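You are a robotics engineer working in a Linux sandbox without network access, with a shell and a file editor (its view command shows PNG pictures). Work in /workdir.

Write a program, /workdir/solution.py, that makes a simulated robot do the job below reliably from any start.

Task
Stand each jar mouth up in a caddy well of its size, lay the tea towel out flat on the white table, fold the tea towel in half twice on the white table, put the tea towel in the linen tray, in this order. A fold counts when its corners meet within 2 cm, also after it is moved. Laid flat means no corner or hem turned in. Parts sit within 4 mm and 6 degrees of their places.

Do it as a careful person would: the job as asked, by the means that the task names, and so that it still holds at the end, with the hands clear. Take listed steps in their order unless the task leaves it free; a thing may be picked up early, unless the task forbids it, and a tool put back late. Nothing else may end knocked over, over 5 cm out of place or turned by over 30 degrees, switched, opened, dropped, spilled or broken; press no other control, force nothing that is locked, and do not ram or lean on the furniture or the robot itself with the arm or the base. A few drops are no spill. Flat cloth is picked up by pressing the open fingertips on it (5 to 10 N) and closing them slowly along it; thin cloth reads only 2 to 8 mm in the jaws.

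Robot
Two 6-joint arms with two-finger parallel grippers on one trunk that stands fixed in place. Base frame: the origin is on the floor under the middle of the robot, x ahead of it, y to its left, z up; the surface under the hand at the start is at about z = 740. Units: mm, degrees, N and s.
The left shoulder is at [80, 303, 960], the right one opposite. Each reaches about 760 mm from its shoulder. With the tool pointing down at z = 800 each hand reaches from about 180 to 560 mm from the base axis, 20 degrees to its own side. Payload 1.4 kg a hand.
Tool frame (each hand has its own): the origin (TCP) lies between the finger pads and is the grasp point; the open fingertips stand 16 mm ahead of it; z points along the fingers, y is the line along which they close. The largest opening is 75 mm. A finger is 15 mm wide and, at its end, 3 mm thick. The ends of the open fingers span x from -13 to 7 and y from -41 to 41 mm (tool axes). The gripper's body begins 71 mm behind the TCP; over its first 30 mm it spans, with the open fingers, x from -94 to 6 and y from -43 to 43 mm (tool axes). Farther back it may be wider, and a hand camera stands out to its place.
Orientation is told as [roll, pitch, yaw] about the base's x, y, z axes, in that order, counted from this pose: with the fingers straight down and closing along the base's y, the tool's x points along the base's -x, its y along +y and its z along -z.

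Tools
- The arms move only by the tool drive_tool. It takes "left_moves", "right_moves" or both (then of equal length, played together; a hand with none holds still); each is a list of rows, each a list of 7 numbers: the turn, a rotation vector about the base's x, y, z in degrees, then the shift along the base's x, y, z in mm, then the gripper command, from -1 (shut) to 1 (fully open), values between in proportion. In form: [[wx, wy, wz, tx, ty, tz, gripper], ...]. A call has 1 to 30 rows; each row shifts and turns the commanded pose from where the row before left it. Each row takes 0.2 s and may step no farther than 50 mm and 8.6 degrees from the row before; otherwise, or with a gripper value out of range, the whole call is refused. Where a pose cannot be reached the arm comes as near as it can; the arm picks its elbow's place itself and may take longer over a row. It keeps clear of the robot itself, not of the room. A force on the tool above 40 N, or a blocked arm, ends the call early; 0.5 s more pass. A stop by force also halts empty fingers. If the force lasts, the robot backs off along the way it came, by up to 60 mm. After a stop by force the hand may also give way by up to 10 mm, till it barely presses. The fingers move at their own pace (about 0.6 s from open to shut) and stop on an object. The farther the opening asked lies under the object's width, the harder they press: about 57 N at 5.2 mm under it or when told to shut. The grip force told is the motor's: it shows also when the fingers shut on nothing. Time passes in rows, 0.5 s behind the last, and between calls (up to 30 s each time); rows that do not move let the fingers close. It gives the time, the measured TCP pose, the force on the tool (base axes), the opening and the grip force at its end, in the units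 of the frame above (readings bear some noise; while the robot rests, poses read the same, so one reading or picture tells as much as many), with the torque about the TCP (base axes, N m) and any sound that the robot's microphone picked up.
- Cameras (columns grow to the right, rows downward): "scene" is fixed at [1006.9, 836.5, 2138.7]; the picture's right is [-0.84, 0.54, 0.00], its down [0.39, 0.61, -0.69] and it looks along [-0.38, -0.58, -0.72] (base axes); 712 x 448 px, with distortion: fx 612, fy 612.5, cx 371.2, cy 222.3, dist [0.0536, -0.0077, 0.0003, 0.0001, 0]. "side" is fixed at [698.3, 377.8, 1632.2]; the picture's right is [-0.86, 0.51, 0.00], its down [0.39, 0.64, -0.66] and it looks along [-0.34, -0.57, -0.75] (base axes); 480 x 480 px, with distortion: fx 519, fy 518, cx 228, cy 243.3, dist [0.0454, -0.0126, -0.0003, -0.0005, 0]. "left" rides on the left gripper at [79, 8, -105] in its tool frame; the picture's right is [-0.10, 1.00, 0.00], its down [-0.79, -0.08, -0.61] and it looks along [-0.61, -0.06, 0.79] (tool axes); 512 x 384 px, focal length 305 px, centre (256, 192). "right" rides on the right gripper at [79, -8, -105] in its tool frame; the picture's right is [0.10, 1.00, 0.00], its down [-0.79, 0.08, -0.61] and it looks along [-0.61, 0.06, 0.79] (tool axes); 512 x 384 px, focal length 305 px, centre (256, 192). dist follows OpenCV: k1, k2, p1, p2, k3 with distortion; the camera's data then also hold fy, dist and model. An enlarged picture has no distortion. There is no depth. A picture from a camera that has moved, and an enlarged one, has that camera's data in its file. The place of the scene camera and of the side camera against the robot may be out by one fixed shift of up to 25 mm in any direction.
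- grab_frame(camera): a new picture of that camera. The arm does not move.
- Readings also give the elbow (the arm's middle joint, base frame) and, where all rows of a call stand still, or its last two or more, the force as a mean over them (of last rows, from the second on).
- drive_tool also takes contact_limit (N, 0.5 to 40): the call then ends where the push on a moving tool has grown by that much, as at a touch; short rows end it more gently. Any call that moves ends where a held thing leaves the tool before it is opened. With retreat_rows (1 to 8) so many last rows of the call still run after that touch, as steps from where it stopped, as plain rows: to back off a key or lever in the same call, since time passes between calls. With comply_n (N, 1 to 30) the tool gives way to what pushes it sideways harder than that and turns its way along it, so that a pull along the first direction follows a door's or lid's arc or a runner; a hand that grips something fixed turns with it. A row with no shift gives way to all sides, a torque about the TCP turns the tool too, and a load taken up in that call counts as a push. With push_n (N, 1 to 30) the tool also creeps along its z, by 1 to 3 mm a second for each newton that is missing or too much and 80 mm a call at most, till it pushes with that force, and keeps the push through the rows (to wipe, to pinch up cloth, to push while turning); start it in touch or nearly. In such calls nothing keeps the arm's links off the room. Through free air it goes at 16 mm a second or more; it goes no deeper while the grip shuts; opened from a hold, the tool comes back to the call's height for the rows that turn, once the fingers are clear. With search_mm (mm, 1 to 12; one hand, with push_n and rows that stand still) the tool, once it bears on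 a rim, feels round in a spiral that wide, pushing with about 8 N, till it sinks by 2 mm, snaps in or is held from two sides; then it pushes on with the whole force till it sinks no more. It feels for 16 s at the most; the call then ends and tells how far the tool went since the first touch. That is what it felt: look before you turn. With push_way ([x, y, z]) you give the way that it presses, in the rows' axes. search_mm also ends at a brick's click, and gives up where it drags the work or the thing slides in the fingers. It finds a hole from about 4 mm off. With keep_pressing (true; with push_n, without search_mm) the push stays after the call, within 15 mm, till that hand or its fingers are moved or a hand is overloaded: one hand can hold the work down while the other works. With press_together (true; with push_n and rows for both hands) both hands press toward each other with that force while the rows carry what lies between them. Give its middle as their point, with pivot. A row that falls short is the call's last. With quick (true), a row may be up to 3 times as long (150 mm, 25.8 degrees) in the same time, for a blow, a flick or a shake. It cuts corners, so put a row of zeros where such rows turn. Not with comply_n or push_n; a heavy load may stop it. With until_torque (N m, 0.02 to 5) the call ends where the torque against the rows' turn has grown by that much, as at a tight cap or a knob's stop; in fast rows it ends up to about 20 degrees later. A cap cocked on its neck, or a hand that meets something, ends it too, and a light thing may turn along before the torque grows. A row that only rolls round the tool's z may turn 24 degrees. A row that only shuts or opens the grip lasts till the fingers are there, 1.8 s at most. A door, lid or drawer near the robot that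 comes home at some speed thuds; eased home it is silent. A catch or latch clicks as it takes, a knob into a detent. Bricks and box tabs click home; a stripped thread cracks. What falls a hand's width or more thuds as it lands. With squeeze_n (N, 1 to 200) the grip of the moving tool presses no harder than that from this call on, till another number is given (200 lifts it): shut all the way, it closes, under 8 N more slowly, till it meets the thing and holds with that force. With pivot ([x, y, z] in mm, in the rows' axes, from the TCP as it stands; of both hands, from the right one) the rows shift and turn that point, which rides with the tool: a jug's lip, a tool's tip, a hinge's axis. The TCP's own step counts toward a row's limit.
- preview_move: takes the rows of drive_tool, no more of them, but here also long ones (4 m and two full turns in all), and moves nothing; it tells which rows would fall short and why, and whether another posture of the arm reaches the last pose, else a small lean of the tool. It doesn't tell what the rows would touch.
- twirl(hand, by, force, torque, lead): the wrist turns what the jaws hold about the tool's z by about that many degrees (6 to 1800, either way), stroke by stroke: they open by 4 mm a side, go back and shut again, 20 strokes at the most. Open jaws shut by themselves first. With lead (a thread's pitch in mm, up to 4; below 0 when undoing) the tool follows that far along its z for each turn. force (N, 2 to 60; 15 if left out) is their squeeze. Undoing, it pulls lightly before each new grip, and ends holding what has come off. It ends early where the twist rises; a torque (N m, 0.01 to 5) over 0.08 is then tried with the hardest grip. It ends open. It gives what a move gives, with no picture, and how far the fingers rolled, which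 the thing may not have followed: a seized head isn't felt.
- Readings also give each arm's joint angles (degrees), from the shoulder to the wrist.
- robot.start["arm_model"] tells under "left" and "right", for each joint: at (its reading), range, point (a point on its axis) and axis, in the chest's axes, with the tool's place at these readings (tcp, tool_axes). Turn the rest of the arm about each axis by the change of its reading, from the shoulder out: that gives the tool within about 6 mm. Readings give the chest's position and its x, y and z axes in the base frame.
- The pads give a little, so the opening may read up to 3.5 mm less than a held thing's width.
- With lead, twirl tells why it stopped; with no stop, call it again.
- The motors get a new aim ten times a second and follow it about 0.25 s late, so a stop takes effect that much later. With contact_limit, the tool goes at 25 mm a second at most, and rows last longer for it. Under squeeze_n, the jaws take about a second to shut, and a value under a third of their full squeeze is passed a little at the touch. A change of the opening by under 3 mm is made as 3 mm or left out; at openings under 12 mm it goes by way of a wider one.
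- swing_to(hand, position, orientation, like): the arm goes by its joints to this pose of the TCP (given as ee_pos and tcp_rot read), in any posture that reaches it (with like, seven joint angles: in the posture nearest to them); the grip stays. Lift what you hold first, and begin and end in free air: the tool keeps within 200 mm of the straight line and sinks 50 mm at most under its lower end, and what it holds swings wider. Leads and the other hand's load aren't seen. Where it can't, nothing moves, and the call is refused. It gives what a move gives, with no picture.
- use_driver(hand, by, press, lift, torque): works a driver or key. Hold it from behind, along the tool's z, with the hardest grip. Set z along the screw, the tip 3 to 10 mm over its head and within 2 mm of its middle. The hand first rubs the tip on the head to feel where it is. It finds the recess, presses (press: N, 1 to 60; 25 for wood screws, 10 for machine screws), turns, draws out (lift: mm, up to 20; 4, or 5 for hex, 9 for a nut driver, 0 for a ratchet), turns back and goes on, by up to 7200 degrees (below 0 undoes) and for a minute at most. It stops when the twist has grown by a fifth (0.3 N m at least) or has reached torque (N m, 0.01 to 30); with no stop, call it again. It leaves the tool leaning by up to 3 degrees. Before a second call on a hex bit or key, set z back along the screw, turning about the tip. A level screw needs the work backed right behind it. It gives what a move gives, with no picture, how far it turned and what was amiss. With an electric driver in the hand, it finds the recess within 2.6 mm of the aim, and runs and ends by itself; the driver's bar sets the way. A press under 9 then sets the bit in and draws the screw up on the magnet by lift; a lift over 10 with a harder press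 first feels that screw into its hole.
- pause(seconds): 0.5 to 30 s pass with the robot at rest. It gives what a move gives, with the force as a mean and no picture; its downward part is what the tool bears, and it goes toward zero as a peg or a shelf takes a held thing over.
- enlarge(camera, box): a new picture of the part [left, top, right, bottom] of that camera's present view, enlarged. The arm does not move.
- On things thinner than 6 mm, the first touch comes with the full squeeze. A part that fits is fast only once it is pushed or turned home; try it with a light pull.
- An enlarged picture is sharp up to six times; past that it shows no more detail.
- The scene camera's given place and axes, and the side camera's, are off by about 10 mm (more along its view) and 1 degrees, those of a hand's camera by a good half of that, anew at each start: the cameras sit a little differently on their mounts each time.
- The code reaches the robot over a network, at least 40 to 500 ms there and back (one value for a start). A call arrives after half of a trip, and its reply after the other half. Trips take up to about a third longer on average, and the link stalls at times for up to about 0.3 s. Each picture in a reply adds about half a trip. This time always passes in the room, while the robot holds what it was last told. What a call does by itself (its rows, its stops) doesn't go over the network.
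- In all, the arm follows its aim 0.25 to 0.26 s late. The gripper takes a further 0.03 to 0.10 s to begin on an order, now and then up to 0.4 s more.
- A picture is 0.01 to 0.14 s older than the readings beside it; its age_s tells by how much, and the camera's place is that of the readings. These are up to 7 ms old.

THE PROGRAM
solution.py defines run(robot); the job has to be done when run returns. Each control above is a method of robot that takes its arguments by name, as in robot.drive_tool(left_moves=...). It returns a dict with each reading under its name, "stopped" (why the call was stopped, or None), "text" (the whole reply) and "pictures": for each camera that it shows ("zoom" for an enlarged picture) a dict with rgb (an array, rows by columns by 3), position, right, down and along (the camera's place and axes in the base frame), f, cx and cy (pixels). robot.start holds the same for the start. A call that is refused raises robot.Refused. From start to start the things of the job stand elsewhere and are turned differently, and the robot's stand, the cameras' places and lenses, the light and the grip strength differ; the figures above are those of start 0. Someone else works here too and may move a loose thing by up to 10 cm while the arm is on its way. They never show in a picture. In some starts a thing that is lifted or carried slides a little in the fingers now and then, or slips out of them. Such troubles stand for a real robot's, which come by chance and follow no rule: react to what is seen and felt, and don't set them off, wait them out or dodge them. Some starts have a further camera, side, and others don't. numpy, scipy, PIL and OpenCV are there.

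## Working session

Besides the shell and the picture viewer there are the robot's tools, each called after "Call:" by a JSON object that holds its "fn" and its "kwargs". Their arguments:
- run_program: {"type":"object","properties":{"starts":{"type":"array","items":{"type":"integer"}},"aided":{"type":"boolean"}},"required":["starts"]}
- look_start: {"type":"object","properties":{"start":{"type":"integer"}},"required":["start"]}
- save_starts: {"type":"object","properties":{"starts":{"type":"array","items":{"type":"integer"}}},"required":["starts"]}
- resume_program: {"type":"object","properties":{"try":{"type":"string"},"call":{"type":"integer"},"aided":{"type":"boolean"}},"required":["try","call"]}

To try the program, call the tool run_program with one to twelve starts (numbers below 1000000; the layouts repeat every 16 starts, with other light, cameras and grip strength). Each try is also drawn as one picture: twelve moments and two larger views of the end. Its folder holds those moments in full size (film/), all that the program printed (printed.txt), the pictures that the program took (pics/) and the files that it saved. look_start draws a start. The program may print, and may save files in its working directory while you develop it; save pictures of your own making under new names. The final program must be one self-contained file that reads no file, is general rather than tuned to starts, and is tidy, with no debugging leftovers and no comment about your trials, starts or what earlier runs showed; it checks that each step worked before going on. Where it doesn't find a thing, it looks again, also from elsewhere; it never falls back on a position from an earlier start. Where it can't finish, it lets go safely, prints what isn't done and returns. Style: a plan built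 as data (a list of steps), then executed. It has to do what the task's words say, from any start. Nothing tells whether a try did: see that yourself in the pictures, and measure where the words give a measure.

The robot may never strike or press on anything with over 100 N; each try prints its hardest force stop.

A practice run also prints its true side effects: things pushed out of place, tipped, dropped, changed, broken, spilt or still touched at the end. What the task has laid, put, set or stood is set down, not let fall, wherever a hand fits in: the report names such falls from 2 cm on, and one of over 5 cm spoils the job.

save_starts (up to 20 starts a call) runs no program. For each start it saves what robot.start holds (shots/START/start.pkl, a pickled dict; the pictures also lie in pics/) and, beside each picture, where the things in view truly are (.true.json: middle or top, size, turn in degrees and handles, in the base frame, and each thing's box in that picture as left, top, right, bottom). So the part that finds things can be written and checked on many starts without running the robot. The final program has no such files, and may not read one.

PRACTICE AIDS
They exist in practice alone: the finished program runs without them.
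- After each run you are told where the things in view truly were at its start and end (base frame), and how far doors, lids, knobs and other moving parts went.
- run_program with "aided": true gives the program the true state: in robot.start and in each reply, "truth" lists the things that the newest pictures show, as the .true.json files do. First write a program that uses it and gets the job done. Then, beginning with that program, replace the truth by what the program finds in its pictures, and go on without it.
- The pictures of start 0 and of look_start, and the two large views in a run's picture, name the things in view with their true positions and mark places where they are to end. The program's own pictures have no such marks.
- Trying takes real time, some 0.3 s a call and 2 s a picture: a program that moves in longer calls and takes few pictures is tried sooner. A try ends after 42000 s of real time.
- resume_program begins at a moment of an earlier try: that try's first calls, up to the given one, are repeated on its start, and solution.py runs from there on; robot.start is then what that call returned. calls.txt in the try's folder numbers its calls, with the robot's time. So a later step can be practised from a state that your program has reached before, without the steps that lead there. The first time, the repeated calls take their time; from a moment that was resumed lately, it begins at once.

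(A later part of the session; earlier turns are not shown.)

```bash
cd /workdir; sed -n 28,52p src/72*; cat dev/kit6.py; cat dev/kit3.py; cat dev/x_full.py; cat dev/x_r.py; cat dev/stack.py; cat dev/t74.py
```

```text
    firmness: float = 1.0


CORNER_PINCH = Pinch(opening=54, lead=27, strictness=3, within=6, drop=28, cant=2.5 * DEG)
TIP_PINCH = Pinch(opening=70, lead=35, strictness=0.5, within=10, drop=28, depth=52, cant=3 * DEG)
TOP_LAYER_PINCH = Pinch(opening=42, lead=0, strictness=3, within=4, drop=25)
MIDDLE_PINCH = Pinch(opening=42, lead=0, strictness=6, within=2.5, drop=13, drag=120, force=7)
DOUBLE_CORNER_PINCH = Pinch(opening=64, lead=32, strictness=6, within=3, drop=20, force=6, bulk=1, cant=3.2 * DEG, firmness=5)
CREASE_PINCH = Pinch(opening=72, lead=0, strictness=12, within=2.5, drop=10, drag=140, force=8, cant=-3 * DEG)
HOOK = Pinch(opening=46, lead=0, strictness=12, within=1.5, drop=14, cant=58 * DEG, firmness=15)
RESTING_TOUCH = Pinch(opening=14, lead=0, strictness=0.1, within=15, drop=0, force=2)
WIDE_TOUCH = Pinch(opening=70, lead=0, strictness=30, within=8, drop=0, force=2, firmness=30)
TOWING_PINCH = Pinch(opening=54, lead=27, strictness=6, within=4, drop=16, depth=31, force=8, bulk=3, cant=4 * DEG)


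@dataclass
class Pull:
    """What one hand does with the towel.

    The fingers meet at the first point of the track, let go at its last point and then move on by
    `sweep`. `outward` is the heading of the line of the fingers that is wanted at each point, and
    `flips` are the ways round that the hand may be. By `mark` its camera checks the first point.
    """
    arm: Arm
    kind: Pinch
NUDGE=Pinch(opening=40,lead=0,strictness=40,within=2.5,drop=1,force=6,firmness=30)
class Nudge(Haul):
    def run(self,towel):
        (arm,)=self.arms; pull=self.pulls[arm]; kind=pull.kind
        self.station.park(self.rig.other(arm)); self.hover([arm]); self.press([arm],kind.force)
        film(self.station,None,[arm.name+'!'],'down'); say(' down',(arm.tip-pull.track[0]).round(1),'cant %.1f'%(-np.arcsin(arm.pose[1][2,1]*np.sign(arm.pose[1][:,1]@heading(pull.outward[0])))/DEG),state(self.station)[0])
        with suppress(Slip): self.rig.send({arm:[arm.aim]*3},np.linspace(kind.opening,kind.opening-pull.by,4)[1:])
        film(self.station,None,[arm.name+'!'],'shut'); say(' shut',(arm.tip-pull.track[0]).round(1),grips(self),state(self.station)[0])
        with suppress(Slip): self.rig.follow({arm:arm.shift_tip(np.tile(arm.joints,(3,1)),np.outer([15,40,HOVER],UP))},speed=.4,rest=2)
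        film(self.station,None,[arm.name+'!'],'up'); say(' up',*state(self.station))
def plan_nudge(corners,hems,k,shift,thick=2.,gmax=60):
    """corners bottom to top; hems = two inward unit vectors"""
    own=(corners-corners[0])@hems.T; g=np.stack(np.meshgrid(*[np.arange(-50.,110,2)]*2),-1).reshape(-1,2)
    def top(p):
        ins=(p[:,None]>own).all(-1); return np.where(ins,np.arange(len(own)),-1).max(1),ins.sum(1)
    best=None
    for turn in (0,-10,10,-20,20):
        d=unit(hems@(turn_about(2,turn*DEG)@shift)); n=np.array([-d[1],d[0]]); foot=[a*d+b*n for a in(-4,4) for b in(-7,7)]
        okp=np.all([top(g+f)[0]==k for f in foot],0)
        for gap in np.arange(20,gmax,2.):
            q=g+gap*d; tq=np.array([top(q+f)[0] for f in foot]); ok=okp&(tq<k).all(0)&(tq>=0).all(0)
            if not ok.any(): continue
            room=np.zeros(len(g))
            for s in np.arange(2,40,2.): room+=2*(top(q-s*d)[0]<k)*(room>=s-2)
            by=np.minimum(np.minimum(room-2,norm(shift)),gap-16)
            cost=np.where(ok,gap*.3+.15*norm(g-own[k]-18)+2*(norm(shift)-by)+.3*abs(turn),1e9); i=cost.argmin()
            if not best or cost[i]<best[0]: best=cost[i],corners[0]+(g[i]+gap*d/2)@hems,d@hems,gap,by[i],(top(g[i:i+1])[1]-top(q[i:i+1])[1])[0]*thick
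    return best
def nudge(st,corners,hems,k,shift,force=6,thick=2.,arms=None):
    b=plan_nudge(corners,hems,k,shift,thick)
    if not b: say('no nudge'); return
    _,spot,d,gap,by,step=b; kind=replace(NUDGE,opening=gap-3,force=force,cant=np.arctan(step/(gap-by/2))); spot=at_height(spot,TABLE_Z+2.)
    opts=[Option(reach_cost(st.room,a,spot),[Pull(a,kind,np.array([spot,spot]),np.full(2,bearing(d)),10*UP)],Nudge) for a in arms or st.arms]
    h=best_haul(st,opts); say('NUDGE layer',k,'shift',shift[:2].round(),'spot',spot[:2].round(),'d',d[:2].round(2),'gap',gap,'by',by,'step',step,h and round(h.cost,1))
    if h: h.pulls[h.arms[0]].by=by; h.run(None)
def stack_hems(tw,c):
    i=norm(tw.corners-c).argmin(); p=tw.corner_patches(UP)[i]; a=unit(p.hems[0]-left_of(p.hems[1])); return np.array([a,left_of(a)])
def nudge_at(st,spot,d,gap,by,cant,force):
    kind=replace(NUDGE,opening=gap-3,force=force,cant=cant*DEG); spot=at_height(spot,TABLE_Z+2.)
    h=best_haul(st,[Option(reach_cost(st.room,a,spot),[Pull(a,kind,np.array([spot,spot]),np.full(2,bearing(d)),10*UP)],Nudge) for a in st.arms[:1]])
    say('NUDGE',spot[:2].round(),'gap',gap,'by',by,'cant',cant,'force',force); h.pulls[h.arms[0]].by=by; h.run(None)
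def towel_truth(st,robot):
    t=robot.known['tea towel']; f=truth_map(st,robot)
    return np.array([f(c) for c in t['own_corners']])
def draw_towel(st,tw,name,true=None,haul=None):
    g=Grid(tw.middle,280,1.25); im=np.dstack([g.merge(tw.views,CLOTH_Z,lambda c:c[...,k]) for k in (2,1,0)])
    im=np.ascontiguousarray(np.clip(im*1.1,0,255).astype(np.uint8)); P=lambda p:tuple(g.to_cells(p).round().astype(int).tolist())
    for p in tw.outline: cv2.circle(im,P(p),0,(0,255,255),1)
    for a,b,al in [(h.start,h.end,h.alignment) for h in tw.hems()]:
        cv2.line(im,P(a),P(b),(0,200,0) if al>.4 else (0,0,255),1); cv2.putText(im,'%.0f %.2f'%(norm(b-a),al),P((a+b)/2-left_of(unit(b-a))*25-[40,0,0]),0,.45,(0,0,0),1)
    if true is not None:
        for k,c in enumerate(true): cv2.circle(im,P(c),3,(255,0,255),-1); cv2.putText(im,'%d:%.0f'%(k,c[2]-740),P(c),0,.45,(255,0,255),1)
    if haul:
        for p in haul.pulls.values(): u=heading(p.outward[0])*p.kind.opening/2; s=p.track[0]+p.kind.lead*heading(p.outward[0]); cv2.line(im,P(s-u),P(s+u),(0,100,255),3); cv2.line(im,P(p.track[0]),P(p.track[-1]),(0,100,255),1)
    cv2.putText(im,name[:-4],(3,14),0,.5,(0,0,220),1); cv2.imwrite(name,im)
def kind_name(k): return next((n for n,v in globals().items() if isinstance(v,Pinch) and (v.opening,v.lead,v.drop)==(k.opening,k.lead,k.drop)),'?').replace('_PINCH','')
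def show_haul(h):
    return '%s %s c%.1f gap%.0f turn%.0f '%(type(h).__name__,kind_name(h.pulls[h.arms[0]].kind),h.cost,min(h.mutual_gap,999),h.turn/DEG)+' '.join('%s %s>%s'%(p.arm.name[0],p.track[0,:2].astype(int),p.track[-1,:2].astype(int)) for p in h.pulls.values())
def restore(robot,path):
    import types
    m=types.ModuleType('sol'); sys.modules['sol']=m; m.__dict__.update({k:v for k,v in globals().items() if isinstance(v,type)})
    st,known=pickle.load(open(path,'rb')); st.rig.robot=robot; robot.known={**known,**robot.known}; return st
def take_over(robot,path):
    st=restore(robot,path)
    for a in st.arms: a.take(robot.start); a.opening=a.width; st.rig.resync(a)
    return st
FILM=[]; CLOSE_UPS=True
def film(st,around,cams,label='',name='film1.png',cols=5):
    for c in cams:
        v=st.look(st.cameras[c.strip('!')]) if c.endswith('!') else st.look(st.cameras[c],around) if c in st.cameras else None
        im=np.zeros((234,312,3),np.uint8)
        if v:
            x=v.rgb[0:255,86:426] if c.endswith('!') else v.rgb; k=min(312/x.shape[1],234/x.shape[0]); x=cv2.resize(x,None,fx=k,fy=k,interpolation=cv2.INTER_AREA)[:234,:312]; im[:x.shape[0],:x.shape[1]]=x[...,::-1]
        cv2.putText(im,f'{label} {c}',(3,14),0,.5,(0,0,220),1); FILM.append(im)
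    r=FILM+[0*FILM[0]]*(-len(FILM)%cols); cv2.imwrite(name,np.vstack([np.hstack(r[i:i+cols]) for i in range(0,len(r),cols)]))
def local(c,way): return ((c-c.mean(0))@np.array([way,left_of(way),UP]).T).round().astype(int).tolist()
def gaps(c):
    d=norm(c[:,None]-c); return [int(round(d[i,j])) for i,j in ((0,1),(3,2),(0,3),(1,2),(0,2),(1,3))]
def state(st):
    if not SPY.truth: return ()
    c=towel_truth(st,SPY); return (c-[0,0,740]).round().astype(int).tolist(),gaps(c)
def grips(h): return [(a.name[0],a.width,round(a.grip_force)) for a in h.arms]
def variant():
    n=int(open('/tmp/variant').read()); open('/tmp/variant','w').write(str(n+1)); say('VARIANT',n); return n
def watch_work(st,filming=True):
    """logging around the real code"""
    def seen(tw,*a,**k):
        tw.tag='t%03d'%SPY.n; c=towel_truth(st,SPY) if SPY.truth else None; draw_towel(st,tw,tw.tag+'.png',c); st.last_towel=tw
        r=tw.tag,'area %.2f seen %.2f rag %.0f'%(tw.area/TOWEL_AREA,tw.share_seen,tw.raggedness),'sides',side_lengths(tw.corners).round()
        if SPY.truth: r+=('true',gaps(c),(c[:,2]-740).round(),'err',norm(tw.corners[:,None,:2]-c[:,:2]).min(0).round(),SPY.known['tea towel'].get('lies_open'))
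        save(st,tw.tag)
        if tw.raggedness<25 and CLOSE_UPS:
            for q in tw.corners:
                for a in st.arms:
                    cam=st.cameras[a.name]
                    if cam.clear_of_fingers(q[None],a.camera(a.joints[None]),10).all(): st.look(cam,surroundings(q,55))
        return r
    trace('see_towel',seen)
    def sighted(s,h,arm):
        mark=h.pulls[arm].mark; t=''
        if not mark: return ...
        if SPY.truth: c=towel_truth(st,SPY); t=((c[np.argsort(norm(c-mark.corner))[:2]]-mark.corner)@mark.hems.T).round().tolist()
        return arm.name,(mark.hems@s).round(1),'true corners',t
    trace('sight',sighted,Haul)
    def shot(h,label,cams):
        if filming and not isinstance(h,Slide) and (filming!='folds' or h.pulls[h.arms[0]].kind.strictness>3): film(st,surroundings(at_height(np.mean([p.track[-1] for p in h.pulls.values()],0),TABLE_Z),190),cams,label)
    miss=lambda h,arms,k:[(a.tip-a.tip_at(h.posture(a,k))).round().astype(int).tolist() for a in arms]
    trace('pinch',lambda r,h,arms:(shot(h,'shut',[arms[0].name+'!']),miss(h,arms,1),grips(h),*state(st))[1:],Haul)
    trace('gather',lambda r,h,arms,k:...,Haul)
    trace('carry',lambda r,h:(miss(h,h.arms,-2),grips(h),*state(st)),Haul)
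    def wrap_run(C):
        old=C.run
        def run(h,towel):
            say('HAUL',show_haul(h))
            if getattr(towel,'tag',0) and C is not Hooking: draw_towel(st,towel,towel.tag+'.png',towel_truth(st,SPY) if SPY.truth else None,h)
            try: old(h,towel)
            except Trouble as e: say('haul TROUBLE',e); raise
            shot(h,'free',[h.arms[0].name+'!'] if C is Hooking else ['scene'])
            if SPY.truth:
                way=unit(at_height(h.pulls[h.arms[-1]].sweep,0.)+1e-6); c=towel_truth(st,SPY); say('done',*state(st),grips(h) if C is Hooking else '',('local',local(c,way)) if np.ptp(c,axis=0).max()<80 else '')
        C.run=run
    for C in (Haul,Slide,Hooking,Doubling): wrap_run(C)
    trace('send',lambda r,*a,**k:r and r[:150] or ...,Rig)
def lenient():
    FLAT.least=(285,365); FLAT.raggedness=20; HALVED.least,HALVED.most,HALVED.raggedness=(170,285),(215,335),25
    QUARTERED.least,QUARTERED.most,QUARTERED.raggedness=(110,140),(200,240),40
TIME_CAP=6600
class Enough(Exception): pass
def instrument(robot,st):
    if robot.truth: trace_jars(robot,st)
    watch_work(st,'folds')
    old=TowelWork.haul
    def haul(self,choices):
        if time.time()-SPY.t0>TIME_CAP: raise Enough()
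        return old(self,choices)
    TowelWork.haul=haul
    trace('better_places',lambda r,*a:[(round(c),m[:2].round(),round(bearing(ax[:,0])/DEG)) for c,m,ax in r] or ...)
    trace('has_moved',lambda r,*a:r or ...,Towel)
    if robot.truth:
        plain,vetoed=FLAT.fits,[]
        def fits(tw):
            if not plain(tw): return False
            if tw.tag in vetoed: return False
            c=towel_truth(st,SPY)
            if len(vetoed)<2 and (norm(tw.corners[:,None,:2]-c[:,:2]).min(0).max()>16 or c[:,2].max()>754) and not hasattr(st,'flat_done'):
                vetoed.append(tw.tag); say('VETO flat'); return False
            st.flat_done=True; return True
        FLAT.fits=fits
def experiment(robot):
    plain=make_plan
    def traced_plan(st):
        instrument(robot,st); plan=plain(st)
        for k,step in enumerate(plan):
            def action(f=step.action,step=step,k=k):
                say('STEP',step.aim)
                try: f()
                except Trouble as e: say('STEP FAILED',e); raise
                except Enough: raise
                except Exception: print(traceback.format_exc()); raise
                save(st,'step%d'%k)
            step.action=action
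        return plan
    globals()['make_plan']=traced_plan
    lenient()
    try: real_run(robot)
    except Enough: say('ENOUGH')
def experiment(robot):
    st=take_over(robot,'/workdir/runs/076_start34/t343.pk'); say('alive')
def square(steps):
    return np.stack(np.meshgrid(steps, steps), axis=-1)


def locate(self, view, reach=15, half=48):
    steps, inner = np.arange(-half - reach, half + 1.0 + reach), np.s_[reach:-reach, reach:-reach]
    own = square(steps) + self.spot
    check, (tint, shown) = self.check(own), self.tint(view, own[inner])
    if (shown * check[inner]).sum() < 500:
        return 0.0, np.zeros(3)
    match = np.nan_to_num(cv2.matchTemplate(check, tint, cv2.TM_CCOEFF_NORMED, mask=np.float32(shown)), posinf=0)
    return match.max(), (reach - np.array(np.unravel_index(match.argmax(), match.shape))[::-1]) @ self.hems
Patch.locate = locate


class Corner:
    def __init__(self, view, patch):
        own = square(np.arange(-30.0, 71))
        tint, shown = patch.tint(view, own)
        light = sample(np.float32(view.rgb[..., 2]), view.project(patch.corner + own @ patch.hems), 0)
        inner, outer = shown & (own.min(axis=-1) > 12), shown & (own.min(axis=-1) < -12)
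        lit = shown & (light > 0.55 * np.median(light[inner]))
        tint = blur(tint, 0.8)
        table, blue = np.median(tint[outer & lit]), np.percentile(tint[inner], 65)
        self.tint = (tint - table) / (blue - table)
        cloth = cv2.morphologyEx(np.uint8(lit & (self.tint > LEVEL)), cv2.MORPH_OPEN, disc(1))
        near = cv2.dilate(np.uint8(lit & (self.tint > 0.5)), disc(14))
        cloth &= near
        self.plain = own[cloth > 0]
        cloth[:-9, :-9] |= cloth[9:, :-9] & cloth[:-9, 9:]
        self.cloth, points = cloth, own[cloth > 0]
        self.tips = points[(points @ np.array([[1, 0.5], [1, 1], [0.5, 1]]).T).argmin(axis=0)]
        self.edge = self.tips.min(axis=0)
        top = replace(patch, corner=patch.corner + (self.edge + 15) @ patch.hems, spot=(50, 50))
        for reach in (20, 5):
            self.match, shift = top.locate(view, reach, 30)
            top = replace(top, corner=top.corner + shift, spot=(32, 32))
        self.top = patch.hems @ (top.corner - patch.corner)
        close = self.plain[(self.plain < self.edge + 48).all(axis=1)]
        self.chamfer = (close.sum(axis=1).min() - close.min(axis=0).sum()) / np.sqrt(2)
        self.rgb = sample(view.rgb, view.project(patch.corner + own @ patch.hems), 0)
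LEVEL=0.14
import sys,pickle,time; sys.path.insert(0,'/workdir/dev')
from lg import *; from sol import *
exec(open('/workdir/dev/stack.py').read())
S=pickle.load(open('/tmp/cs.pk','rb')); n=int(sys.argv[1]); ims=[]
def frame(s):
    c=s['true']; g=list(s['g']); m=c[g].mean(0); v=s['view']; z=m[2]=740+2.*len(g)
    G=Grid(m,70,1.); sh=np.log(G.map(v,blur(v.rgb,1),z)+12); t=sh[...,2]-sh[...,0]; ok=G.shown(v,z); lo,hi=np.percentile(t[ok],[15,92]); cloth=ok&(t>lo+.5*(hi-lo))
    d=thread_directions(G.map(v,blur(v.rgb,1),z))[cv2.erode(cv2.morphologyEx(np.uint8(cloth),cv2.MORPH_CLOSE,disc(7)),disc(2))>0].sum(); a=np.angle(d)/4
    inw=unit(at_height(G.points[cloth].mean(0),z)-m); ways=sorted(heading(a+np.arange(4)*np.pi/2),key=lambda w:-w@inw)[:2]
    if len(g)<=2:
        far=[k for k in range(4) if k not in g]; lat=unit(c[far].mean(0)-m) if len(g)==2 else unit(c[3-g[0]]-m); ways.sort(key=lambda w:abs(w@lat))
    H=np.array(ways); own=(at_height(G.points[cloth],z)-m)@H.T
    return m+(np.percentile(own,1.5,axis=0)-4)@H,H
TYPE={0:(1,1),1:(0,1),2:(0,0),3:(1,0)}
for s in [s for s in S if len(s['g'])==n][int(sys.argv[2]):][:int(sys.argv[3])]:
    p,H=frame(s); v=s['view']; c=s['true'][list(s['g'])]; t0=time.time(); top=s['g'][c[:,2].argmax()]
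    pale=(1-2*np.array(TYPE[top]))@H
    K=Corner(v,Patch(p,H,pale)); Z={1:1.3,2:1.9,4:3}[n]; N=int(101*Z)
    im=cv2.resize(np.ascontiguousarray(K.rgb[...,::-1]),(N,N),interpolation=cv2.INTER_CUBIC); P=lambda o:tuple(((np.array(o)+30.5)*Z).astype(int).tolist())
    cs,_=cv2.findContours(cv2.resize(K.cloth,(N,N),interpolation=cv2.INTER_NEAREST),cv2.RETR_EXTERNAL,cv2.CHAIN_APPROX_NONE); cv2.drawContours(im,cs,-1,(0,255,255),1)
    o=K.top; cv2.line(im,P(o),P(o+[20,0]),(0,0,255),1); cv2.line(im,P(o),P(o+[0,20]),(0,0,255),1)
    for o in K.tips: cv2.circle(im,P(o),3,(0,160,0),1)
    for k,q in zip(s['g'],c): cv2.circle(im,P((v.on_plane(v.project(q),p[2])-p)@H.T),2,(255,0,255),-1)
    cv2.putText(im,'%s %s c%d'%(s['run'][5:],s['tag'],top),(3,11),0,.4,(0,0,220),1); cv2.putText(im,'%.2f ch%.0f'%(K.match,K.chamfer),(3,N-4),0,.45,(0,0,255),1); ims.append(im)
C={1:12,2:8,4:5}[n]; ims+=[0*ims[0]]*(-len(ims)%C); cv2.imwrite('/workdir/view/a.png',np.vstack([np.hstack(ims[i:i+C]) for i in range(0,len(ims),C)]))
```

```bash
cd /workdir; cat src/10_arm.py src/20_rig.py src/45_room.py src/50_station.py src/30_view.py
```

```text
# --------------------------------------------------------------------------------------------- arm

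SHOULDER_OUT, UPPER_ARM, FOREARM, WRIST_LINK = 20.0, 264.0, 252.25, 74.0
FOREARM_BEND = 13.76 * DEG
WRIST_TO_TCP = np.array([44.0, 0.0, 166.4])
JOINT_LOW = np.array([-146, -86, 24, -87, -87, -117]) * DEG
JOINT_HIGH = np.array([146, 116, 172, 87, 87, 117]) * DEG
JOINT_RESERVE = np.array([6, 5, 7, 3, 5, 3]) * DEG
LEAST_WRIST_OUT = 80.0
STIFFNESS = np.array([80.0, 80.0, 80.0, 10.0, 10.0, 10.0])  # N m per radian of lag
FRICTION_LAG = np.array([0.35, 0.75, 0.5, 0.8, 0.8, 0.85]) * DEG
FRICTION_PER_LOAD = np.array([0, 0.05, 0.08, 0, 0, 0]) * DEG
GEAR_PLAY = np.array([0.19, 0.04, 0.05, 0.08, 0.06, 0.05]) * DEG
SAG_PER_LOAD = np.array([0, 0.05, 0.05, 0.45, 0.45, 0]) * DEG
FULL_OPENING = 75.0
FINGERTIP = np.array([0.0, 0.0, 16.0])
CAMERA_MOUNT = {
    "left": (np.array([79.3, 7.9, -104.7]), from_rotvec(np.array([-28.45, -31.37, 91.73]) * DEG)),
    "right": (np.array([79.3, -7.9, -104.7]), from_rotvec(np.array([-30.55, -27.72, 81.1]) * DEG)),
}

# Balls (x, y, z, radius; tool axes) that cover the hand. A finger's y counts from its pad.
FINGER_BALLS = np.array([
    [-1, 1.5, 13, 3], [4, 2, 6, 3], [-11, 2, 5, 3], [2, 4, -12, 5], [-20, 4, -13, 5],
    [-1, 8, -34, 8], [-36, 8, -33, 8], [-6, 12, -58, 13], [-42, 12, -57, 13], [-80, 12, -61, 13]])
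HAND_BALLS = np.array([
    [-20, -22, -85, 28], [-20, 22, -85, 28], [-68, -22, -85, 28], [-68, 22, -85, 28],
    [-50, 0, -122, 42], [-44, 0, -166, 36], [-44, 0, -205, 38],
    [88, 0, -117, 27], [52, 0, -126, 12], [18, 0, -136, 12]])
LIMB_RADII = np.array([46, 46, 46, 46, 46, 46, 46, 66, 52, 50, 46])
LIMB_SWAY = 8.0
FINGER_COUNT = 2 * len(FINGER_BALLS)
HAND_COUNT = FINGER_COUNT + len(HAND_BALLS)

TRUNK_MIDDLE, TRUNK_HALF = np.array([57.0, 0.0]), np.array([123.0, 463.0])
TRUNK_BOTTOM, TRUNK_TOP = 838.0, 892.0
MAST_PLACE, MAST_RADIUS = np.array([-40.0, 0.0]), 35.0


class Arm:
    """Kinematics of one arm, with what has been learnt of its joints and its camera.

    Joint angles are the true ones unless a name says `read`. The motors' readings differ from
    them by fixed offsets, by sag under gravity and by gear play.
    """

    def __init__(self, name, reading):
        self.name = name
        self.side = 1 if name == "left" else -1
        self.base = np.array([60.0, 300.0 * self.side, 960.0])
        self.offset = np.zeros(6)
        self.mount_error = np.zeros(6)
        self.sense = np.zeros(6)
        self.friction = np.ones(6)
        self.take(reading)
        self.aim = self.read.copy()
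        self.opening = self.width

    def take(self, reading):
        position = np.array(reading[self.name + "_ee_pos"], float)
        turn = Rotation.from_euler("xyz", reading[self.name + "_tcp_rot"], degrees=True)
        self.read = self.inverse(position, turn.as_matrix() @ attitude(0, 0))
        self.angles = list(reading[self.name + "_joint angles"])
        self.width = reading[self.name + "_width"]
        self.grip_force = reading[self.name + "_grip_force"]
        self.force = np.array(reading[self.name + "_ft_force"], float)

    @property
    def joints(self):
        return self.to_true(self.read, self.sense)

    @property
    def pose(self):
        return self.forward(self.joints)

    @property
    def tip(self):
        return self.tip_at(self.joints)

    def tip_at(self, q):
        position, tool = self.forward(q)
        return position + tool @ FINGERTIP

    def to_true(self, read, sense):
        return read + self.offset + SAG_PER_LOAD * self.gravity_load(read) - GEAR_PLAY * sense

    def to_read(self, joints, sense):
        return joints - self.offset - SAG_PER_LOAD * self.gravity_load(joints) + GEAR_PLAY * sense

    def dead_band(self, joints):
        """How far each joint trails its command while it moves."""
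        return self.friction * (FRICTION_LAG + FRICTION_PER_LOAD * abs(self.gravity_load(joints)))

    def chain(self, q):
        """A point on each joint's axis, those axes, and the tool's pose."""
        q = np.moveaxis(np.asarray(q, float), -1, 0)
        swivel = turn_about(2, q[0])
        out, across = swivel[..., 0], swivel[..., 1]

        def link(length, pitch):
            return length * (np.sin(pitch)[..., None] * out + np.cos(pitch)[..., None] * UP)

        shoulder = self.base + SHOULDER_OUT * out
        elbow = shoulder + link(UPPER_ARM, q[1])
        wrist = elbow + link(FOREARM, q[1] + q[2] - FOREARM_BEND)
        pitched = swivel @ turn_about(1, q[1] + q[2] + q[3])
        hub = wrist + WRIST_LINK * pitched[..., 2]
        tool = pitched @ turn_about(0, q[4]) @ turn_about(2, q[5])
        points = np.stack([self.base + 0 * out, shoulder, elbow, wrist, hub, hub], axis=-2)
        axes = np.stack([swivel[..., 2], across, across, across, pitched[..., 0], tool[..., 2]], -2)
        return points, axes, hub + tool @ WRIST_TO_TCP, tool

    def forward(self, q):
        return self.chain(q)[2:]

    def inverse(self, position, tool):
        """Joint angles for tool poses; the elbow comes out straight where they are too far."""
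        hub = position - tool @ WRIST_TO_TCP - self.base
        swivel = bearing(hub)
        local = turn_about(2, -swivel) @ tool
        pitch = np.arctan2(local[..., 0, 2], local[..., 2, 2]) % (2 * np.pi)
        out = norm(hub[..., :2]) - SHOULDER_OUT - WRIST_LINK * np.sin(pitch)
        up = hub[..., 2] - WRIST_LINK * np.cos(pitch)
        cosine = (out ** 2 + up ** 2 - UPPER_ARM ** 2 - FOREARM ** 2) / (2 * UPPER_ARM * FOREARM)
        bend = np.arccos(np.clip(cosine, -1, 1))
        shoulder = np.arctan2(out, up) - np.arctan2(
            FOREARM * np.sin(bend), UPPER_ARM + FOREARM * np.cos(bend))
        elbow = bend + FOREARM_BEND
        return np.stack([swivel, shoulder, elbow, pitch - shoulder - elbow,
                         np.arcsin(np.clip(-local[..., 1, 2], -1, 1)),
                         np.arctan2(local[..., 1, 0], local[..., 1, 1])], axis=-1)

    def reach_tip(self, tip, tool):
        """Joint angles that bring the point between the fingertips to `tip`."""
        return self.inverse(tip - tool @ FINGERTIP, tool)

    def shift_tip(self, q, shift):
        """Postures like q with the fingertips shifted; the hand leans over where the joints would run out."""
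        leans = np.outer(np.arange(0, 40, 2), [1, -1]).reshape(-1, *[1] * q.ndim) * DEG
        postures = self.reach_tip(self.tip_at(q) + shift, self.forward(q + leans * np.eye(6)[3])[1])
        slack = np.minimum(self.slack(postures), np.minimum(self.slack(q), 0) - DEG)
        return np.take_along_axis(postures, slack.argmax(axis=0)[None, ..., None], axis=0)[0]

    def slack(self, q):
        """The least angle that any joint has left of its working range; below 0 out of reach."""
        read = q - self.offset
        pitches = np.cumsum(read[..., 1:4], axis=-1) - [0, FOREARM_BEND, 0]
        wrist_out = SHOULDER_OUT + np.sin(pitches) @ [UPPER_ARM, FOREARM, WRIST_LINK]
        ranges = np.minimum(read - JOINT_LOW, JOINT_HIGH - read) - JOINT_RESERVE
        return np.minimum(ranges.min(axis=-1), (wrist_out - LEAST_WRIST_OUT) / UPPER_ARM)

    def jacobian(self, q, point):
        """How a point that rides on the tool shifts, and how the tool turns, with each joint."""
        points, axes, _, _ = self.chain(q)
        return np.vstack([np.cross(axes, point - points).T, axes.T])

    def gravity_load(self, q):
        """The torque of the arm's own weight on each joint, in N m."""
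        points, axes, _, tool = self.chain(q)
        middles = (points[..., 1:4, :] + points[..., 2:5, :]) / 2
        links = [(middles[..., 0, :], 1.5, 2), (middles[..., 1, :], 1.0, 3),
                 (middles[..., 2, :], 0.8, 4), (points[..., 4, :] + 70 * tool[..., 2], 0.8, 6)]
        load = np.zeros(np.shape(q))
        for middle, mass, carriers in links:
            moment = np.cross(middle[..., None, :] - points, -9.81e-3 * mass * UP)
            load[..., :carriers] += (moment * axes).sum(axis=-1)[..., :carriers]
        return load

    def camera_in_tool(self):
        place, axes = CAMERA_MOUNT[self.name]
        return place + self.mount_error[:3], from_rotvec(self.mount_error[3:]) @ axes

    def camera(self, q):
        position, tool = self.forward(q)
        place, axes = self.camera_in_tool()
        return position + tool @ place, tool @ axes

    def balls(self, q, opening):
        """Centres and radii of balls that cover the fingers, the hand and the arm, in this order."""
        points, axes, position, tool = self.chain(q)
        finger = FINGER_BALLS + [0, opening / 2, 0, 0]
        hand = np.vstack([finger, finger * [1, -1, 1, 1], HAND_BALLS])
        shoulder, elbow, wrist, hub = np.moveaxis(points[..., 1:5, :], -2, 0)
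        crest = elbow + 55 * unit(np.cross(wrist - elbow, axes[..., 2, :]))
        limb = [hub - 65 * axes[..., 4, :]]
        limb += [wrist + t * (crest - wrist) for t in np.linspace(0, 1, 6)]
        limb += [elbow + t * (shoulder - elbow) for t in np.linspace(0, 0.6, 4)]
        centres = position[..., None, :] + hand[:, :3] @ np.swapaxes(tool, -1, -2)
        return (np.concatenate([centres, np.stack(limb, axis=-2)], axis=-2),
                np.concatenate([hand[:, 3], LIMB_RADII]))

    def own_gap(self, centres, radii):
        """Distance from the hand to the arm's own shoulder."""
        return (norm(centres - self.base) - radii)[..., :HAND_COUNT].min(axis=-1) - 80


# ------------------------------------------------------------------------------------------ motion

ROW_SHIFT, ROW_TURN, ROWS_PER_CALL = 48.0, 8.3 * DEG, 30


def row_lengths(arm, joints):
    """The length of each step of a joint path, in rows at full speed."""
    position, tool = arm.forward(joints)
    turn = norm(to_rotvec(tool[1:] @ np.swapaxes(tool[:-1], 1, 2)))
    swing = abs(np.diff(joints, axis=0)).max(axis=1) / 1.3
    return np.maximum(norm(np.diff(position, axis=0)) / ROW_SHIFT, np.maximum(turn, swing) / ROW_TURN)


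def resample(values, stations, wanted):
    return np.stack([np.interp(wanted, stations, column) for column in np.transpose(values)], axis=1)


class Rig:
    """Moves the two arms along joint paths, making up for the friction of their soft joints."""

    def __init__(self, robot):
        self.robot = robot
        self.arms = [Arm(name, robot.start) for name in ("left", "right")]

    def other(self, arm):
        return self.arms[arm is self.arms[0]]

    def call(self, control, **arguments):
        try:
            reply = getattr(self.robot, control)(**arguments)
        except self.robot.Refused as refusal:
            raise Trouble(f"{control} was refused: {refusal}") from refusal
        if "left_ee_pos" in reply:
            for arm in self.arms:
                arm.take(reply)
        return reply

    def send(self, aims, openings=None, **options):
        """Commands, for each arm, a series of joint aims (as read), one row each, and perhaps of openings.

        Returns why the arms did not get through it, if they did not.
        """
        series = {}
        for arm, joints in aims.items():
            jaws = np.full(len(joints), arm.opening) if openings is None else openings
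            series[arm] = np.column_stack([[arm.aim, *np.clip(joints, JOINT_LOW, JOINT_HIGH)], [jaws[0], *jaws]])
        while True:
            lengths = np.max([row_lengths(arm, s[:, :6]) for arm, s in series.items()], axis=0)
            if lengths.max() <= 1:
                break
            steps = np.hstack([0] + [i + np.arange(1, n + 1) / n for i, n in enumerate(lengths // 1 + 1)])
            series = {arm: resample(s, np.arange(len(s)), steps) for arm, s in series.items()}
        for first in range(0, len(lengths), ROWS_PER_CALL):
            parts = {arm: s[first:first + ROWS_PER_CALL + 1] for arm, s in series.items()}
            reply = self.call("drive_tool", **options, **{arm.name + "_moves": self.rows(arm, part) for arm, part in parts.items()})
            for arm, part in parts.items():
                arm.aim, arm.opening = part[-1, :6], part[-1, 6]
            fault = reply["stopped"] or next((key for key in reply if "out of reach" in key), None)
            if fault:
                for arm in self.arms:
                    self.resync(arm)
                if "left the tool" in fault:
                    raise Slip("something slipped from the fingers")
                return fault
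        return None

    @staticmethod
    def rows(arm, series):
        position, tool = arm.forward(series[:, :6])
        turns = to_rotvec(tool[1:] @ np.swapaxes(tool[:-1], 1, 2)) / DEG
        grips = np.clip(2 * series[1:, 6] / FULL_OPENING - 1, -1, 1)
        return np.column_stack([turns, np.diff(position, axis=0), grips]).tolist()

    def follow(self, paths, speed=1.0, press=0.0, rest=1, sliding=False, opening=None):
        """Runs equally long joint paths together; `press` is a downward force and `opening` that of the jaws at their end."""
        paths = {arm: np.vstack([arm.joints, path]) for arm, path in paths.items()}
        lengths = np.max([row_lengths(arm, path) for arm, path in paths.items()], axis=0)
        stations = np.concatenate([[0], np.cumsum(lengths + 1e-6)])
        pace = np.concatenate([[0.6], np.ones(int(stations[-1] / (0.92 * speed))), [0.55, 0.2]])
        wanted = stations[-1] * np.cumsum(pace) / pace.sum()
        aims, steady = {}, {}
        for arm, path in paths.items():
            joints = resample(path, stations, wanted)
            senses = self.senses(path[0], joints, arm.sense)
            aim = arm.to_read(joints, senses) + senses * arm.dead_band(joints)
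            torque = arm.jacobian(joints[-1], arm.forward(joints[-1])[0])[2] * -press / 1000
            aims[arm] = np.vstack([aim + sliding * torque / STIFFNESS] + [aim[-1] + torque / STIFFNESS] * rest)
            arm.sense = senses[-1]
            steady[arm] = (joints[-1] - joints[max(len(joints) - 6, 0)]) * arm.sense > 3 * DEG
        shares = np.pad(wanted / wanted[-1], (1, rest), constant_values=(0, 1))[:-1]
        fault = self.send(aims, opening and arm.opening + shares * (opening - arm.opening))
        if fault and any(norm(arm.tip - arm.tip_at(path[-1])) > 35 for arm, path in paths.items()):
            raise Trouble(f"a move fell short: {fault}")
        if not (press or fault):
            for arm, moved in steady.items():
                ratio = (arm.aim - arm.read) * arm.sense / arm.dead_band(arm.read)
                arm.friction[moved] *= np.clip(ratio[moved], 0.6, 1.6) ** 0.2

    @staticmethod
    def senses(start, joints, sense):
        """The direction in which each joint is travelling at each point of a path."""
        farthest, senses = start, []
        for q in joints:
            sense = np.where(abs(q - farthest) > 0.08 * DEG, np.sign(q - farthest), sense)
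            farthest = np.where((q - farthest) * sense > 0, q, farthest)
            senses.append(sense)
        return np.array(senses)
< truncated lines 304-441 >
...es() if not camera.arm]
        self.calibration = Calibration(self.arms, self.cameras.values())

    def clearance(self, arm, joints, opening=FULL_OPENING, ignore=()):
        """Distance from an arm to the room and to the other arm as it stands."""
        other = self.rig.other(arm)
        return np.minimum(self.room.clearance(arm, joints, opening, ignore),
                          gap_between(arm, joints, other, other.joints, (opening, other.width)) - 5)

    def route(self, arm, goal, ignore=()):
        """A joint path to the goal that keeps clear, by way of raised postures if need be."""
        start, opening = arm.joints, max(arm.opening, arm.width)
        ends = self.clearance(arm, np.array([start, goal]), opening, ignore)

        def detours(q):
            position, tool = arm.forward(q)
            poses = [position + 50 * UP, position + 110 * UP, position - 70 * tool[:, 2] + 40 * UP]
            postures = [q] + [arm.inverse(p, tool) for p in poses]
            postures += [q + np.array([swivel * arm.side, -lift, 0, 0, 0, 0]) * DEG
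                         for swivel, lift in ((0, 15), (0, 30), (10, 3), (25, 0), (25, 20), (-25, 10))]
            postures += [np.append(q[0] + swivel * arm.side * DEG, FOLDED[1:]) for swivel in (0, 35)]
            return [p for p in postures if p is q or arm.slack(p) > 0]

        def length(vias):
            return abs(np.diff([start, *vias, goal], axis=0)).max(axis=1).sum()

        narrow = None
        for vias in sorted(itertools.product(detours(start), detours(goal)), key=length):
            legs = zip((start, *vias), (*vias, goal))
            path = np.vstack([np.linspace(a, b, int(abs(b - a).max() / (2.5 * DEG)) + 2) for a, b in legs])
            way = np.concatenate([[0], np.cumsum(norm(np.diff(arm.forward(path)[0], axis=0)))])
            needed = np.minimum(22, np.minimum(ends[0] + 0.1 * way, ends[1] + 0.1 * (way[-1] - way)) - 3)
            gaps = self.clearance(arm, path, opening, ignore)
            if (gaps > needed).all():
                return path
            if narrow is None and (gaps > np.minimum(needed - 3, 10)).all():
                narrow = path
        if narrow is None:
            raise Trouble(f"the {arm.name} arm has no clear way")
        return narrow

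    def travel(self, arm, goal, ignore=(), speed=1.0, rest=1):
        if abs(goal - arm.joints).max() > 1.5 * DEG:
            self.rig.follow({arm: self.route(arm, goal, ignore)}, speed, rest=rest)

    def visit(self, arm, postures):
        """Travels to the first of some postures to which there is a clear way; returns its number."""
        for number, posture in enumerate(postures[:6]):
            try:
                path = self.route(arm, posture)
            except Trouble:
                continue
            if abs(posture - arm.joints).max() > 1.5 * DEG:
                self.rig.follow({arm: path}, rest=2)
            return number
        raise Trouble(f"the {arm.name} arm has no clear way")

    def park(self, *arms, showing=np.zeros((0, 3))):
        """Folds arms away, each where it hides least of some points from the fixed cameras."""
        waiting = list(arms or self.arms)
        for number, arm in enumerate(waiting):
            postures = FOLDED + np.outer([55, 90, 125, 20], [arm.side * DEG, 0, 0, 0, 0, 0])
            centres, radii = arm.balls(postures, arm.width)
            cost = 0.03 * abs(postures - arm.joints).max(axis=1) + [0, 0.03, 0.06, 0.06]
            for camera in self.fixed if len(showing) else ():
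                eye = camera.pose()[0]
                beside = norm(np.cross(centres[:, :, None] - eye, unit(showing - eye)))
                cost += (beside < radii[:, None] + 15).any(axis=1).mean(axis=1)
            try:
                self.visit(arm, postures[np.argsort(cost + 9 * (self.clearance(arm, postures) < 25))])
            except Trouble:
                if number:
                    raise
                waiting += [self.rig.other(arm), arm]

    def let_go(self, *arms):
        """Opens hands and lifts those that are low off whatever is under them."""
        for arm in arms or self.arms:
            if arm.opening < FULL_OPENING:
                self.rig.set_jaws({arm: min(max(arm.width + 18, 45), FULL_OPENING)})
            position, tool = arm.pose
            path = arm.inverse(np.linspace(position, at_height(position, SAFE_HEIGHT + 45), 12), tool)
            path = path[np.minimum.accumulate(arm.slack(path)) > min(arm.slack(arm.joints), 0) - 2 * DEG]
            if position[2] < SAFE_HEIGHT + 35:
                self.rig.follow({arm: path}, speed=0.4)
            arm.opening = FULL_OPENING

    def look(self, camera, around=None):
        """A new view; with points `around`, enlarged to what holds them, or None if they are out of sight."""
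        if around is not None:
            pixels = camera.pixels(around, camera.pose())
            low, high = (np.clip(edge, 0, camera.size).astype(int) for edge in (pixels.min(0), pixels.max(0)))
            if (high - low).min() < 12:
                return None
            if (camera.size / (high - low)).min() > 1.3:
                reply = self.rig.call("enlarge", camera=camera.name, box=[*low.tolist(), *high.tolist()])
                return View(camera, reply["pictures"]["zoom"], self.arms)
        return View(camera, self.rig.call("grab_frame", camera=camera.name)["pictures"][camera.name], self.arms)

    def watch(self, around):
        """Views of some points from the fixed cameras."""
        return [view for view in (self.look(camera, around) for camera in self.fixed) if view]

    def viewpoints(self, arm, points, weights=1.0, margin=15):
        """Clear postures that show much of some points, and how steeply they show each (0: not at all)."""
        camera = self.cameras[arm.name]
        joints = self.random.uniform([-1.1, -0.9, 0.7, 0, -0.6, -1.75], [1.1, 1.2, 2.6, 1.45, 0.6, 1.75], (12000, 6))
        joints[:, 0] += bearing(points.mean(axis=0) - arm.base)
        joints = joints[arm.slack(joints) > 0]
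        eyes, axes = arm.camera(joints)
        seen = camera.clear_of_fingers(points, (eyes, axes), margin)
        best = np.argsort(-(seen * weights).sum(axis=1), kind="stable")[:500]
        best = best[self.clearance(arm, joints[best]) > 28]
        sight = unit(eyes[best, None] - points)
        steepness = seen[best] * sight[..., 2]
        for z in (TRUNK_BOTTOM, TRUNK_TOP):
            crossing = points + sight * (z - points[:, 2:]) / np.maximum(sight[..., 2:], 1e-3)
            steepness *= (abs(crossing[..., :2] - TRUNK_MIDDLE) > TRUNK_HALF).any(axis=-1) | (eyes[best, 2:] < z)
        return joints[best], steepness

    def overlook(self, arms, points, enlarged=False):
        """Views, one for each arm listed, that together show as much of some points as can be."""
        views, times_seen = [], np.zeros(len(points))
        for arm in arms:
            weights = 1 / (1 + 3 * times_seen) ** 2
            joints, steepness = self.viewpoints(arm, points, weights)
            if not steepness.any():
                continue
            gain = np.sqrt(steepness) @ weights * (1 - 0.03 * abs(joints - arm.joints).max(axis=1))
            order = np.argsort(-gain)
            times_seen += steepness[order[self.visit(arm, joints[order])]]
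            views.append(self.look(self.cameras[arm.name], surroundings(points, 30) if enlarged else None))
        return [view for view in views if view]


def surroundings(points, margin, rise=0.0):
    """The corners of boxes around points, for choosing what to enlarge."""
    steps = np.array(list(itertools.product((-margin, margin), (-margin, margin), (0, rise))))
    return (np.reshape(points, (-1, 1, 3)) + steps).reshape(-1, 3)


# ---------------------------------------------------------------------------------------- pictures

def picture_pose(picture):
    left, _, right = np.linalg.svd(np.array([picture[k] for k in ("right", "down", "along")]).T)
    return np.array(picture["position"], float), left @ right


def sample(image, pixels, outside=np.nan):
    """The image's values at pixel positions, which are given in an array of any shape."""
    shape = pixels.shape[:-1]
    grid = np.clip(pixels, -1e4, 1e4).astype(np.float32).reshape(-1, shape[-1], 2)
    values = cv2.remap(image, grid, None, cv2.INTER_LINEAR, borderValue=(outside,) * 4)
    return values.reshape(shape + image.shape[2:])


def blur(image, sigma):
    return cv2.GaussianBlur(image.astype(np.float32), (0, 0), sigma)


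def disc(radius):
    size = 2 * max(int(round(radius)), 1) + 1
    return cv2.getStructuringElement(cv2.MORPH_ELLIPSE, (size, size))


class Camera:
    """A camera that is fixed in the room or, with `arm`, rides on a hand."""

    def __init__(self, name, picture, arm=None):
        self.name, self.arm = name, arm
        self.given_pose = picture_pose(picture)
        self.focal, self.centre = picture["f"], np.array([picture["cx"], picture["cy"]])
        self.size = np.array(picture["rgb"].shape[1::-1])
        self.error = np.zeros(6)

    def pose(self, read=None, sense=None):
        if self.arm:
            joints = self.arm.joints if read is None else self.arm.to_true(read, sense)
            return self.arm.camera(joints)
        position, axes = self.given_pose
        return position + axes @ self.error[:3], axes @ from_rotvec(self.error[3:])

    def pixels(self, points, pose):
        """Where points show in the whole picture, from one camera pose or from many."""
        position, axes = pose
        local = (points - position[..., None, :]) @ axes
        return self.centre + self.focal * local[..., :2] / np.maximum(local[..., 2:], 1.0)

    def clear_of_fingers(self, points, pose, margin=15):
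        """Which points a hand's camera shows past its own fingers."""
        column, row = np.moveaxis(self.pixels(points, pose), -1, 0)
        beside = abs(column - self.centre[0])
        lowest = 150 + np.where(beside < 55, 120, np.maximum(beside - 110, 0))
        return (beside < self.centre[0] - margin) & (row > margin) & (row < lowest)


class View:
    """An undistorted picture with the pose of its camera and the places of the arms in it."""

    def __init__(self, camera, picture, arms):
        self.camera, self.rgb = camera, np.asarray(picture["rgb"], np.uint8)
        self.focal, self.centre = picture["f"], np.array([picture["cx"], picture["cy"]]) - 0.5
        self.size = np.array(self.rgb.shape[1::-1])
        self.filled = np.ones(self.rgb.shape[:2], np.uint8)
        if picture.get("dist") is not None:
            ideal = np.array([[self.focal, 0, self.centre[0]], [0, self.focal, self.centre[1]], UP])
            lens = ideal.copy()
            lens[1, 1] = picture["fy"]
            self.rgb, self.filled = (cv2.undistort(image, lens, np.array(picture["dist"], float), None, ideal)
                                     for image in (self.rgb, self.filled))
        self.postures = [(arm, arm.read, arm.sense, arm.width) for arm in arms]
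        self.posture = ()
        if camera.arm:
            (position, axes), (place, mount) = picture_pose(picture), CAMERA_MOUNT[camera.name]
            tool = axes @ mount.T
            self.posture = (camera.arm.inverse(position - tool @ place, tool), camera.arm.sense)
        self.refresh()

    def refresh(self):
        """Takes over the latest calibration."""
        self.position, self.axes = self.camera.pose(*self.posture)
        return self

    def depth(self, points):
        return (points - self.position) @ self.axes[:, 2]

    def scale(self, point):
        """Pixels to the mm at a point."""
        return self.focal / max(self.depth(point), 1.0)

    def project(self, points):
        local = (points - self.position) @ self.axes
        return self.centre + self.focal * local[..., :2] / np.maximum(local[..., 2:], 1e-2)

    def shows(self, point):
        return self.depth(point) > 40 and (abs(2 * self.project(point) - self.size) < self.size).all()

    def rays(self, pixels):
        return at_height((np.asarray(pixels, float) - self.centre) / self.focal, 1.0) @ self.axes.T

    def on_plane(self, pixels, z):
        rays = self.rays(pixels)
        return self.position + rays * (z - self.position[2]) / np.minimum(rays[..., 2:], -1e-3)

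    def unhidden(self):
        """1 where the picture shows the room, 0 where the robot may be in the way."""
        rim = heading(np.arange(0, 2 * np.pi, np.pi / 4))[:, :2] @ self.axes[:, :2].T
        slab = np.stack(np.meshgrid(np.linspace(-1, 1, 5), np.linspace(-1, 1, 15)), -1) * TRUNK_HALF
        mast = np.linspace(at_height(MAST_PLACE, TRUNK_TOP), at_height(MAST_PLACE, 1500.0), 8)
        bodies = [np.array([at_height(TRUNK_MIDDLE + slab, z) for z in (TRUNK_BOTTOM, TRUNK_TOP)]),
                  mast[:, None] + MAST_RADIUS * rim]
        for arm, read, sense, width in self.postures:
            centres, radii = arm.balls(arm.to_true(read, sense), width)
            parts = [range(7), range(5, 10), range(10, 17), range(15, 20), range(20, 24)]
            if arm is not self.camera.arm:
                parts += [range(20, 27), range(27, 30), (25, 26, 30, 31), range(31, 37), range(36, 41)]
                bodies.append(np.array([centres[-1], arm.base - 40 * UP])[:, None] + 46 * rim)
            bodies += [centres[part, None] + (radii[part, None, None] + 3) * rim for part in map(list, parts)]
        mask = cv2.erode(self.filled, disc(2))
        for body in bodies:
            body = body[self.depth(body) > 15]
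            if len(body) > 2:
                cv2.fillConvexPoly(mask, cv2.convexHull(self.project(body).astype(np.int32)), 0)
        return mask.astype(np.float32)

    def find_edges(self, image, points, normals, reach):
        """Looks across an outline for the steepest drop in brightness, going outward.

        The outline is level; `normals` point out of it. Returns the pixels found, the outline's
        normals in the picture and the strength of each edge (0 where there is none).
        """
        pixels = self.project(points)
        along = unit(self.project(points + 0.5 * np.cross(normals, UP)) - pixels)
        across = along[:, ::-1] * [-1, 1]
        across *= np.sign(((self.project(points + 0.5 * normals) - pixels) * across).sum(1))[:, None]
        offsets = np.arange(-np.ceil(reach) - 1, np.ceil(reach) + 1.1, 0.5)
        profile = sample(image, pixels[:, None] + offsets[:, None] * across[:, None])
        drop = np.nan_to_num(profile[:, :-2] - profile[:, 2:])
        best = drop[:, 1:-1].argmax(axis=1) + 1
        before, peak, after = (drop[np.arange(len(best)), best + i] for i in (-1, 0, 1))
        valid = ~np.isnan(profile).any(axis=1) & (peak >= np.maximum(before, after))
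        shift = offsets[best + 1] + 0.25 * (before - after) / np.minimum(before - 2 * peak + after, -1e-6)
        return pixels + (shift * valid)[:, None] * across, across, peak * valid * (self.depth(points) > 40)
```

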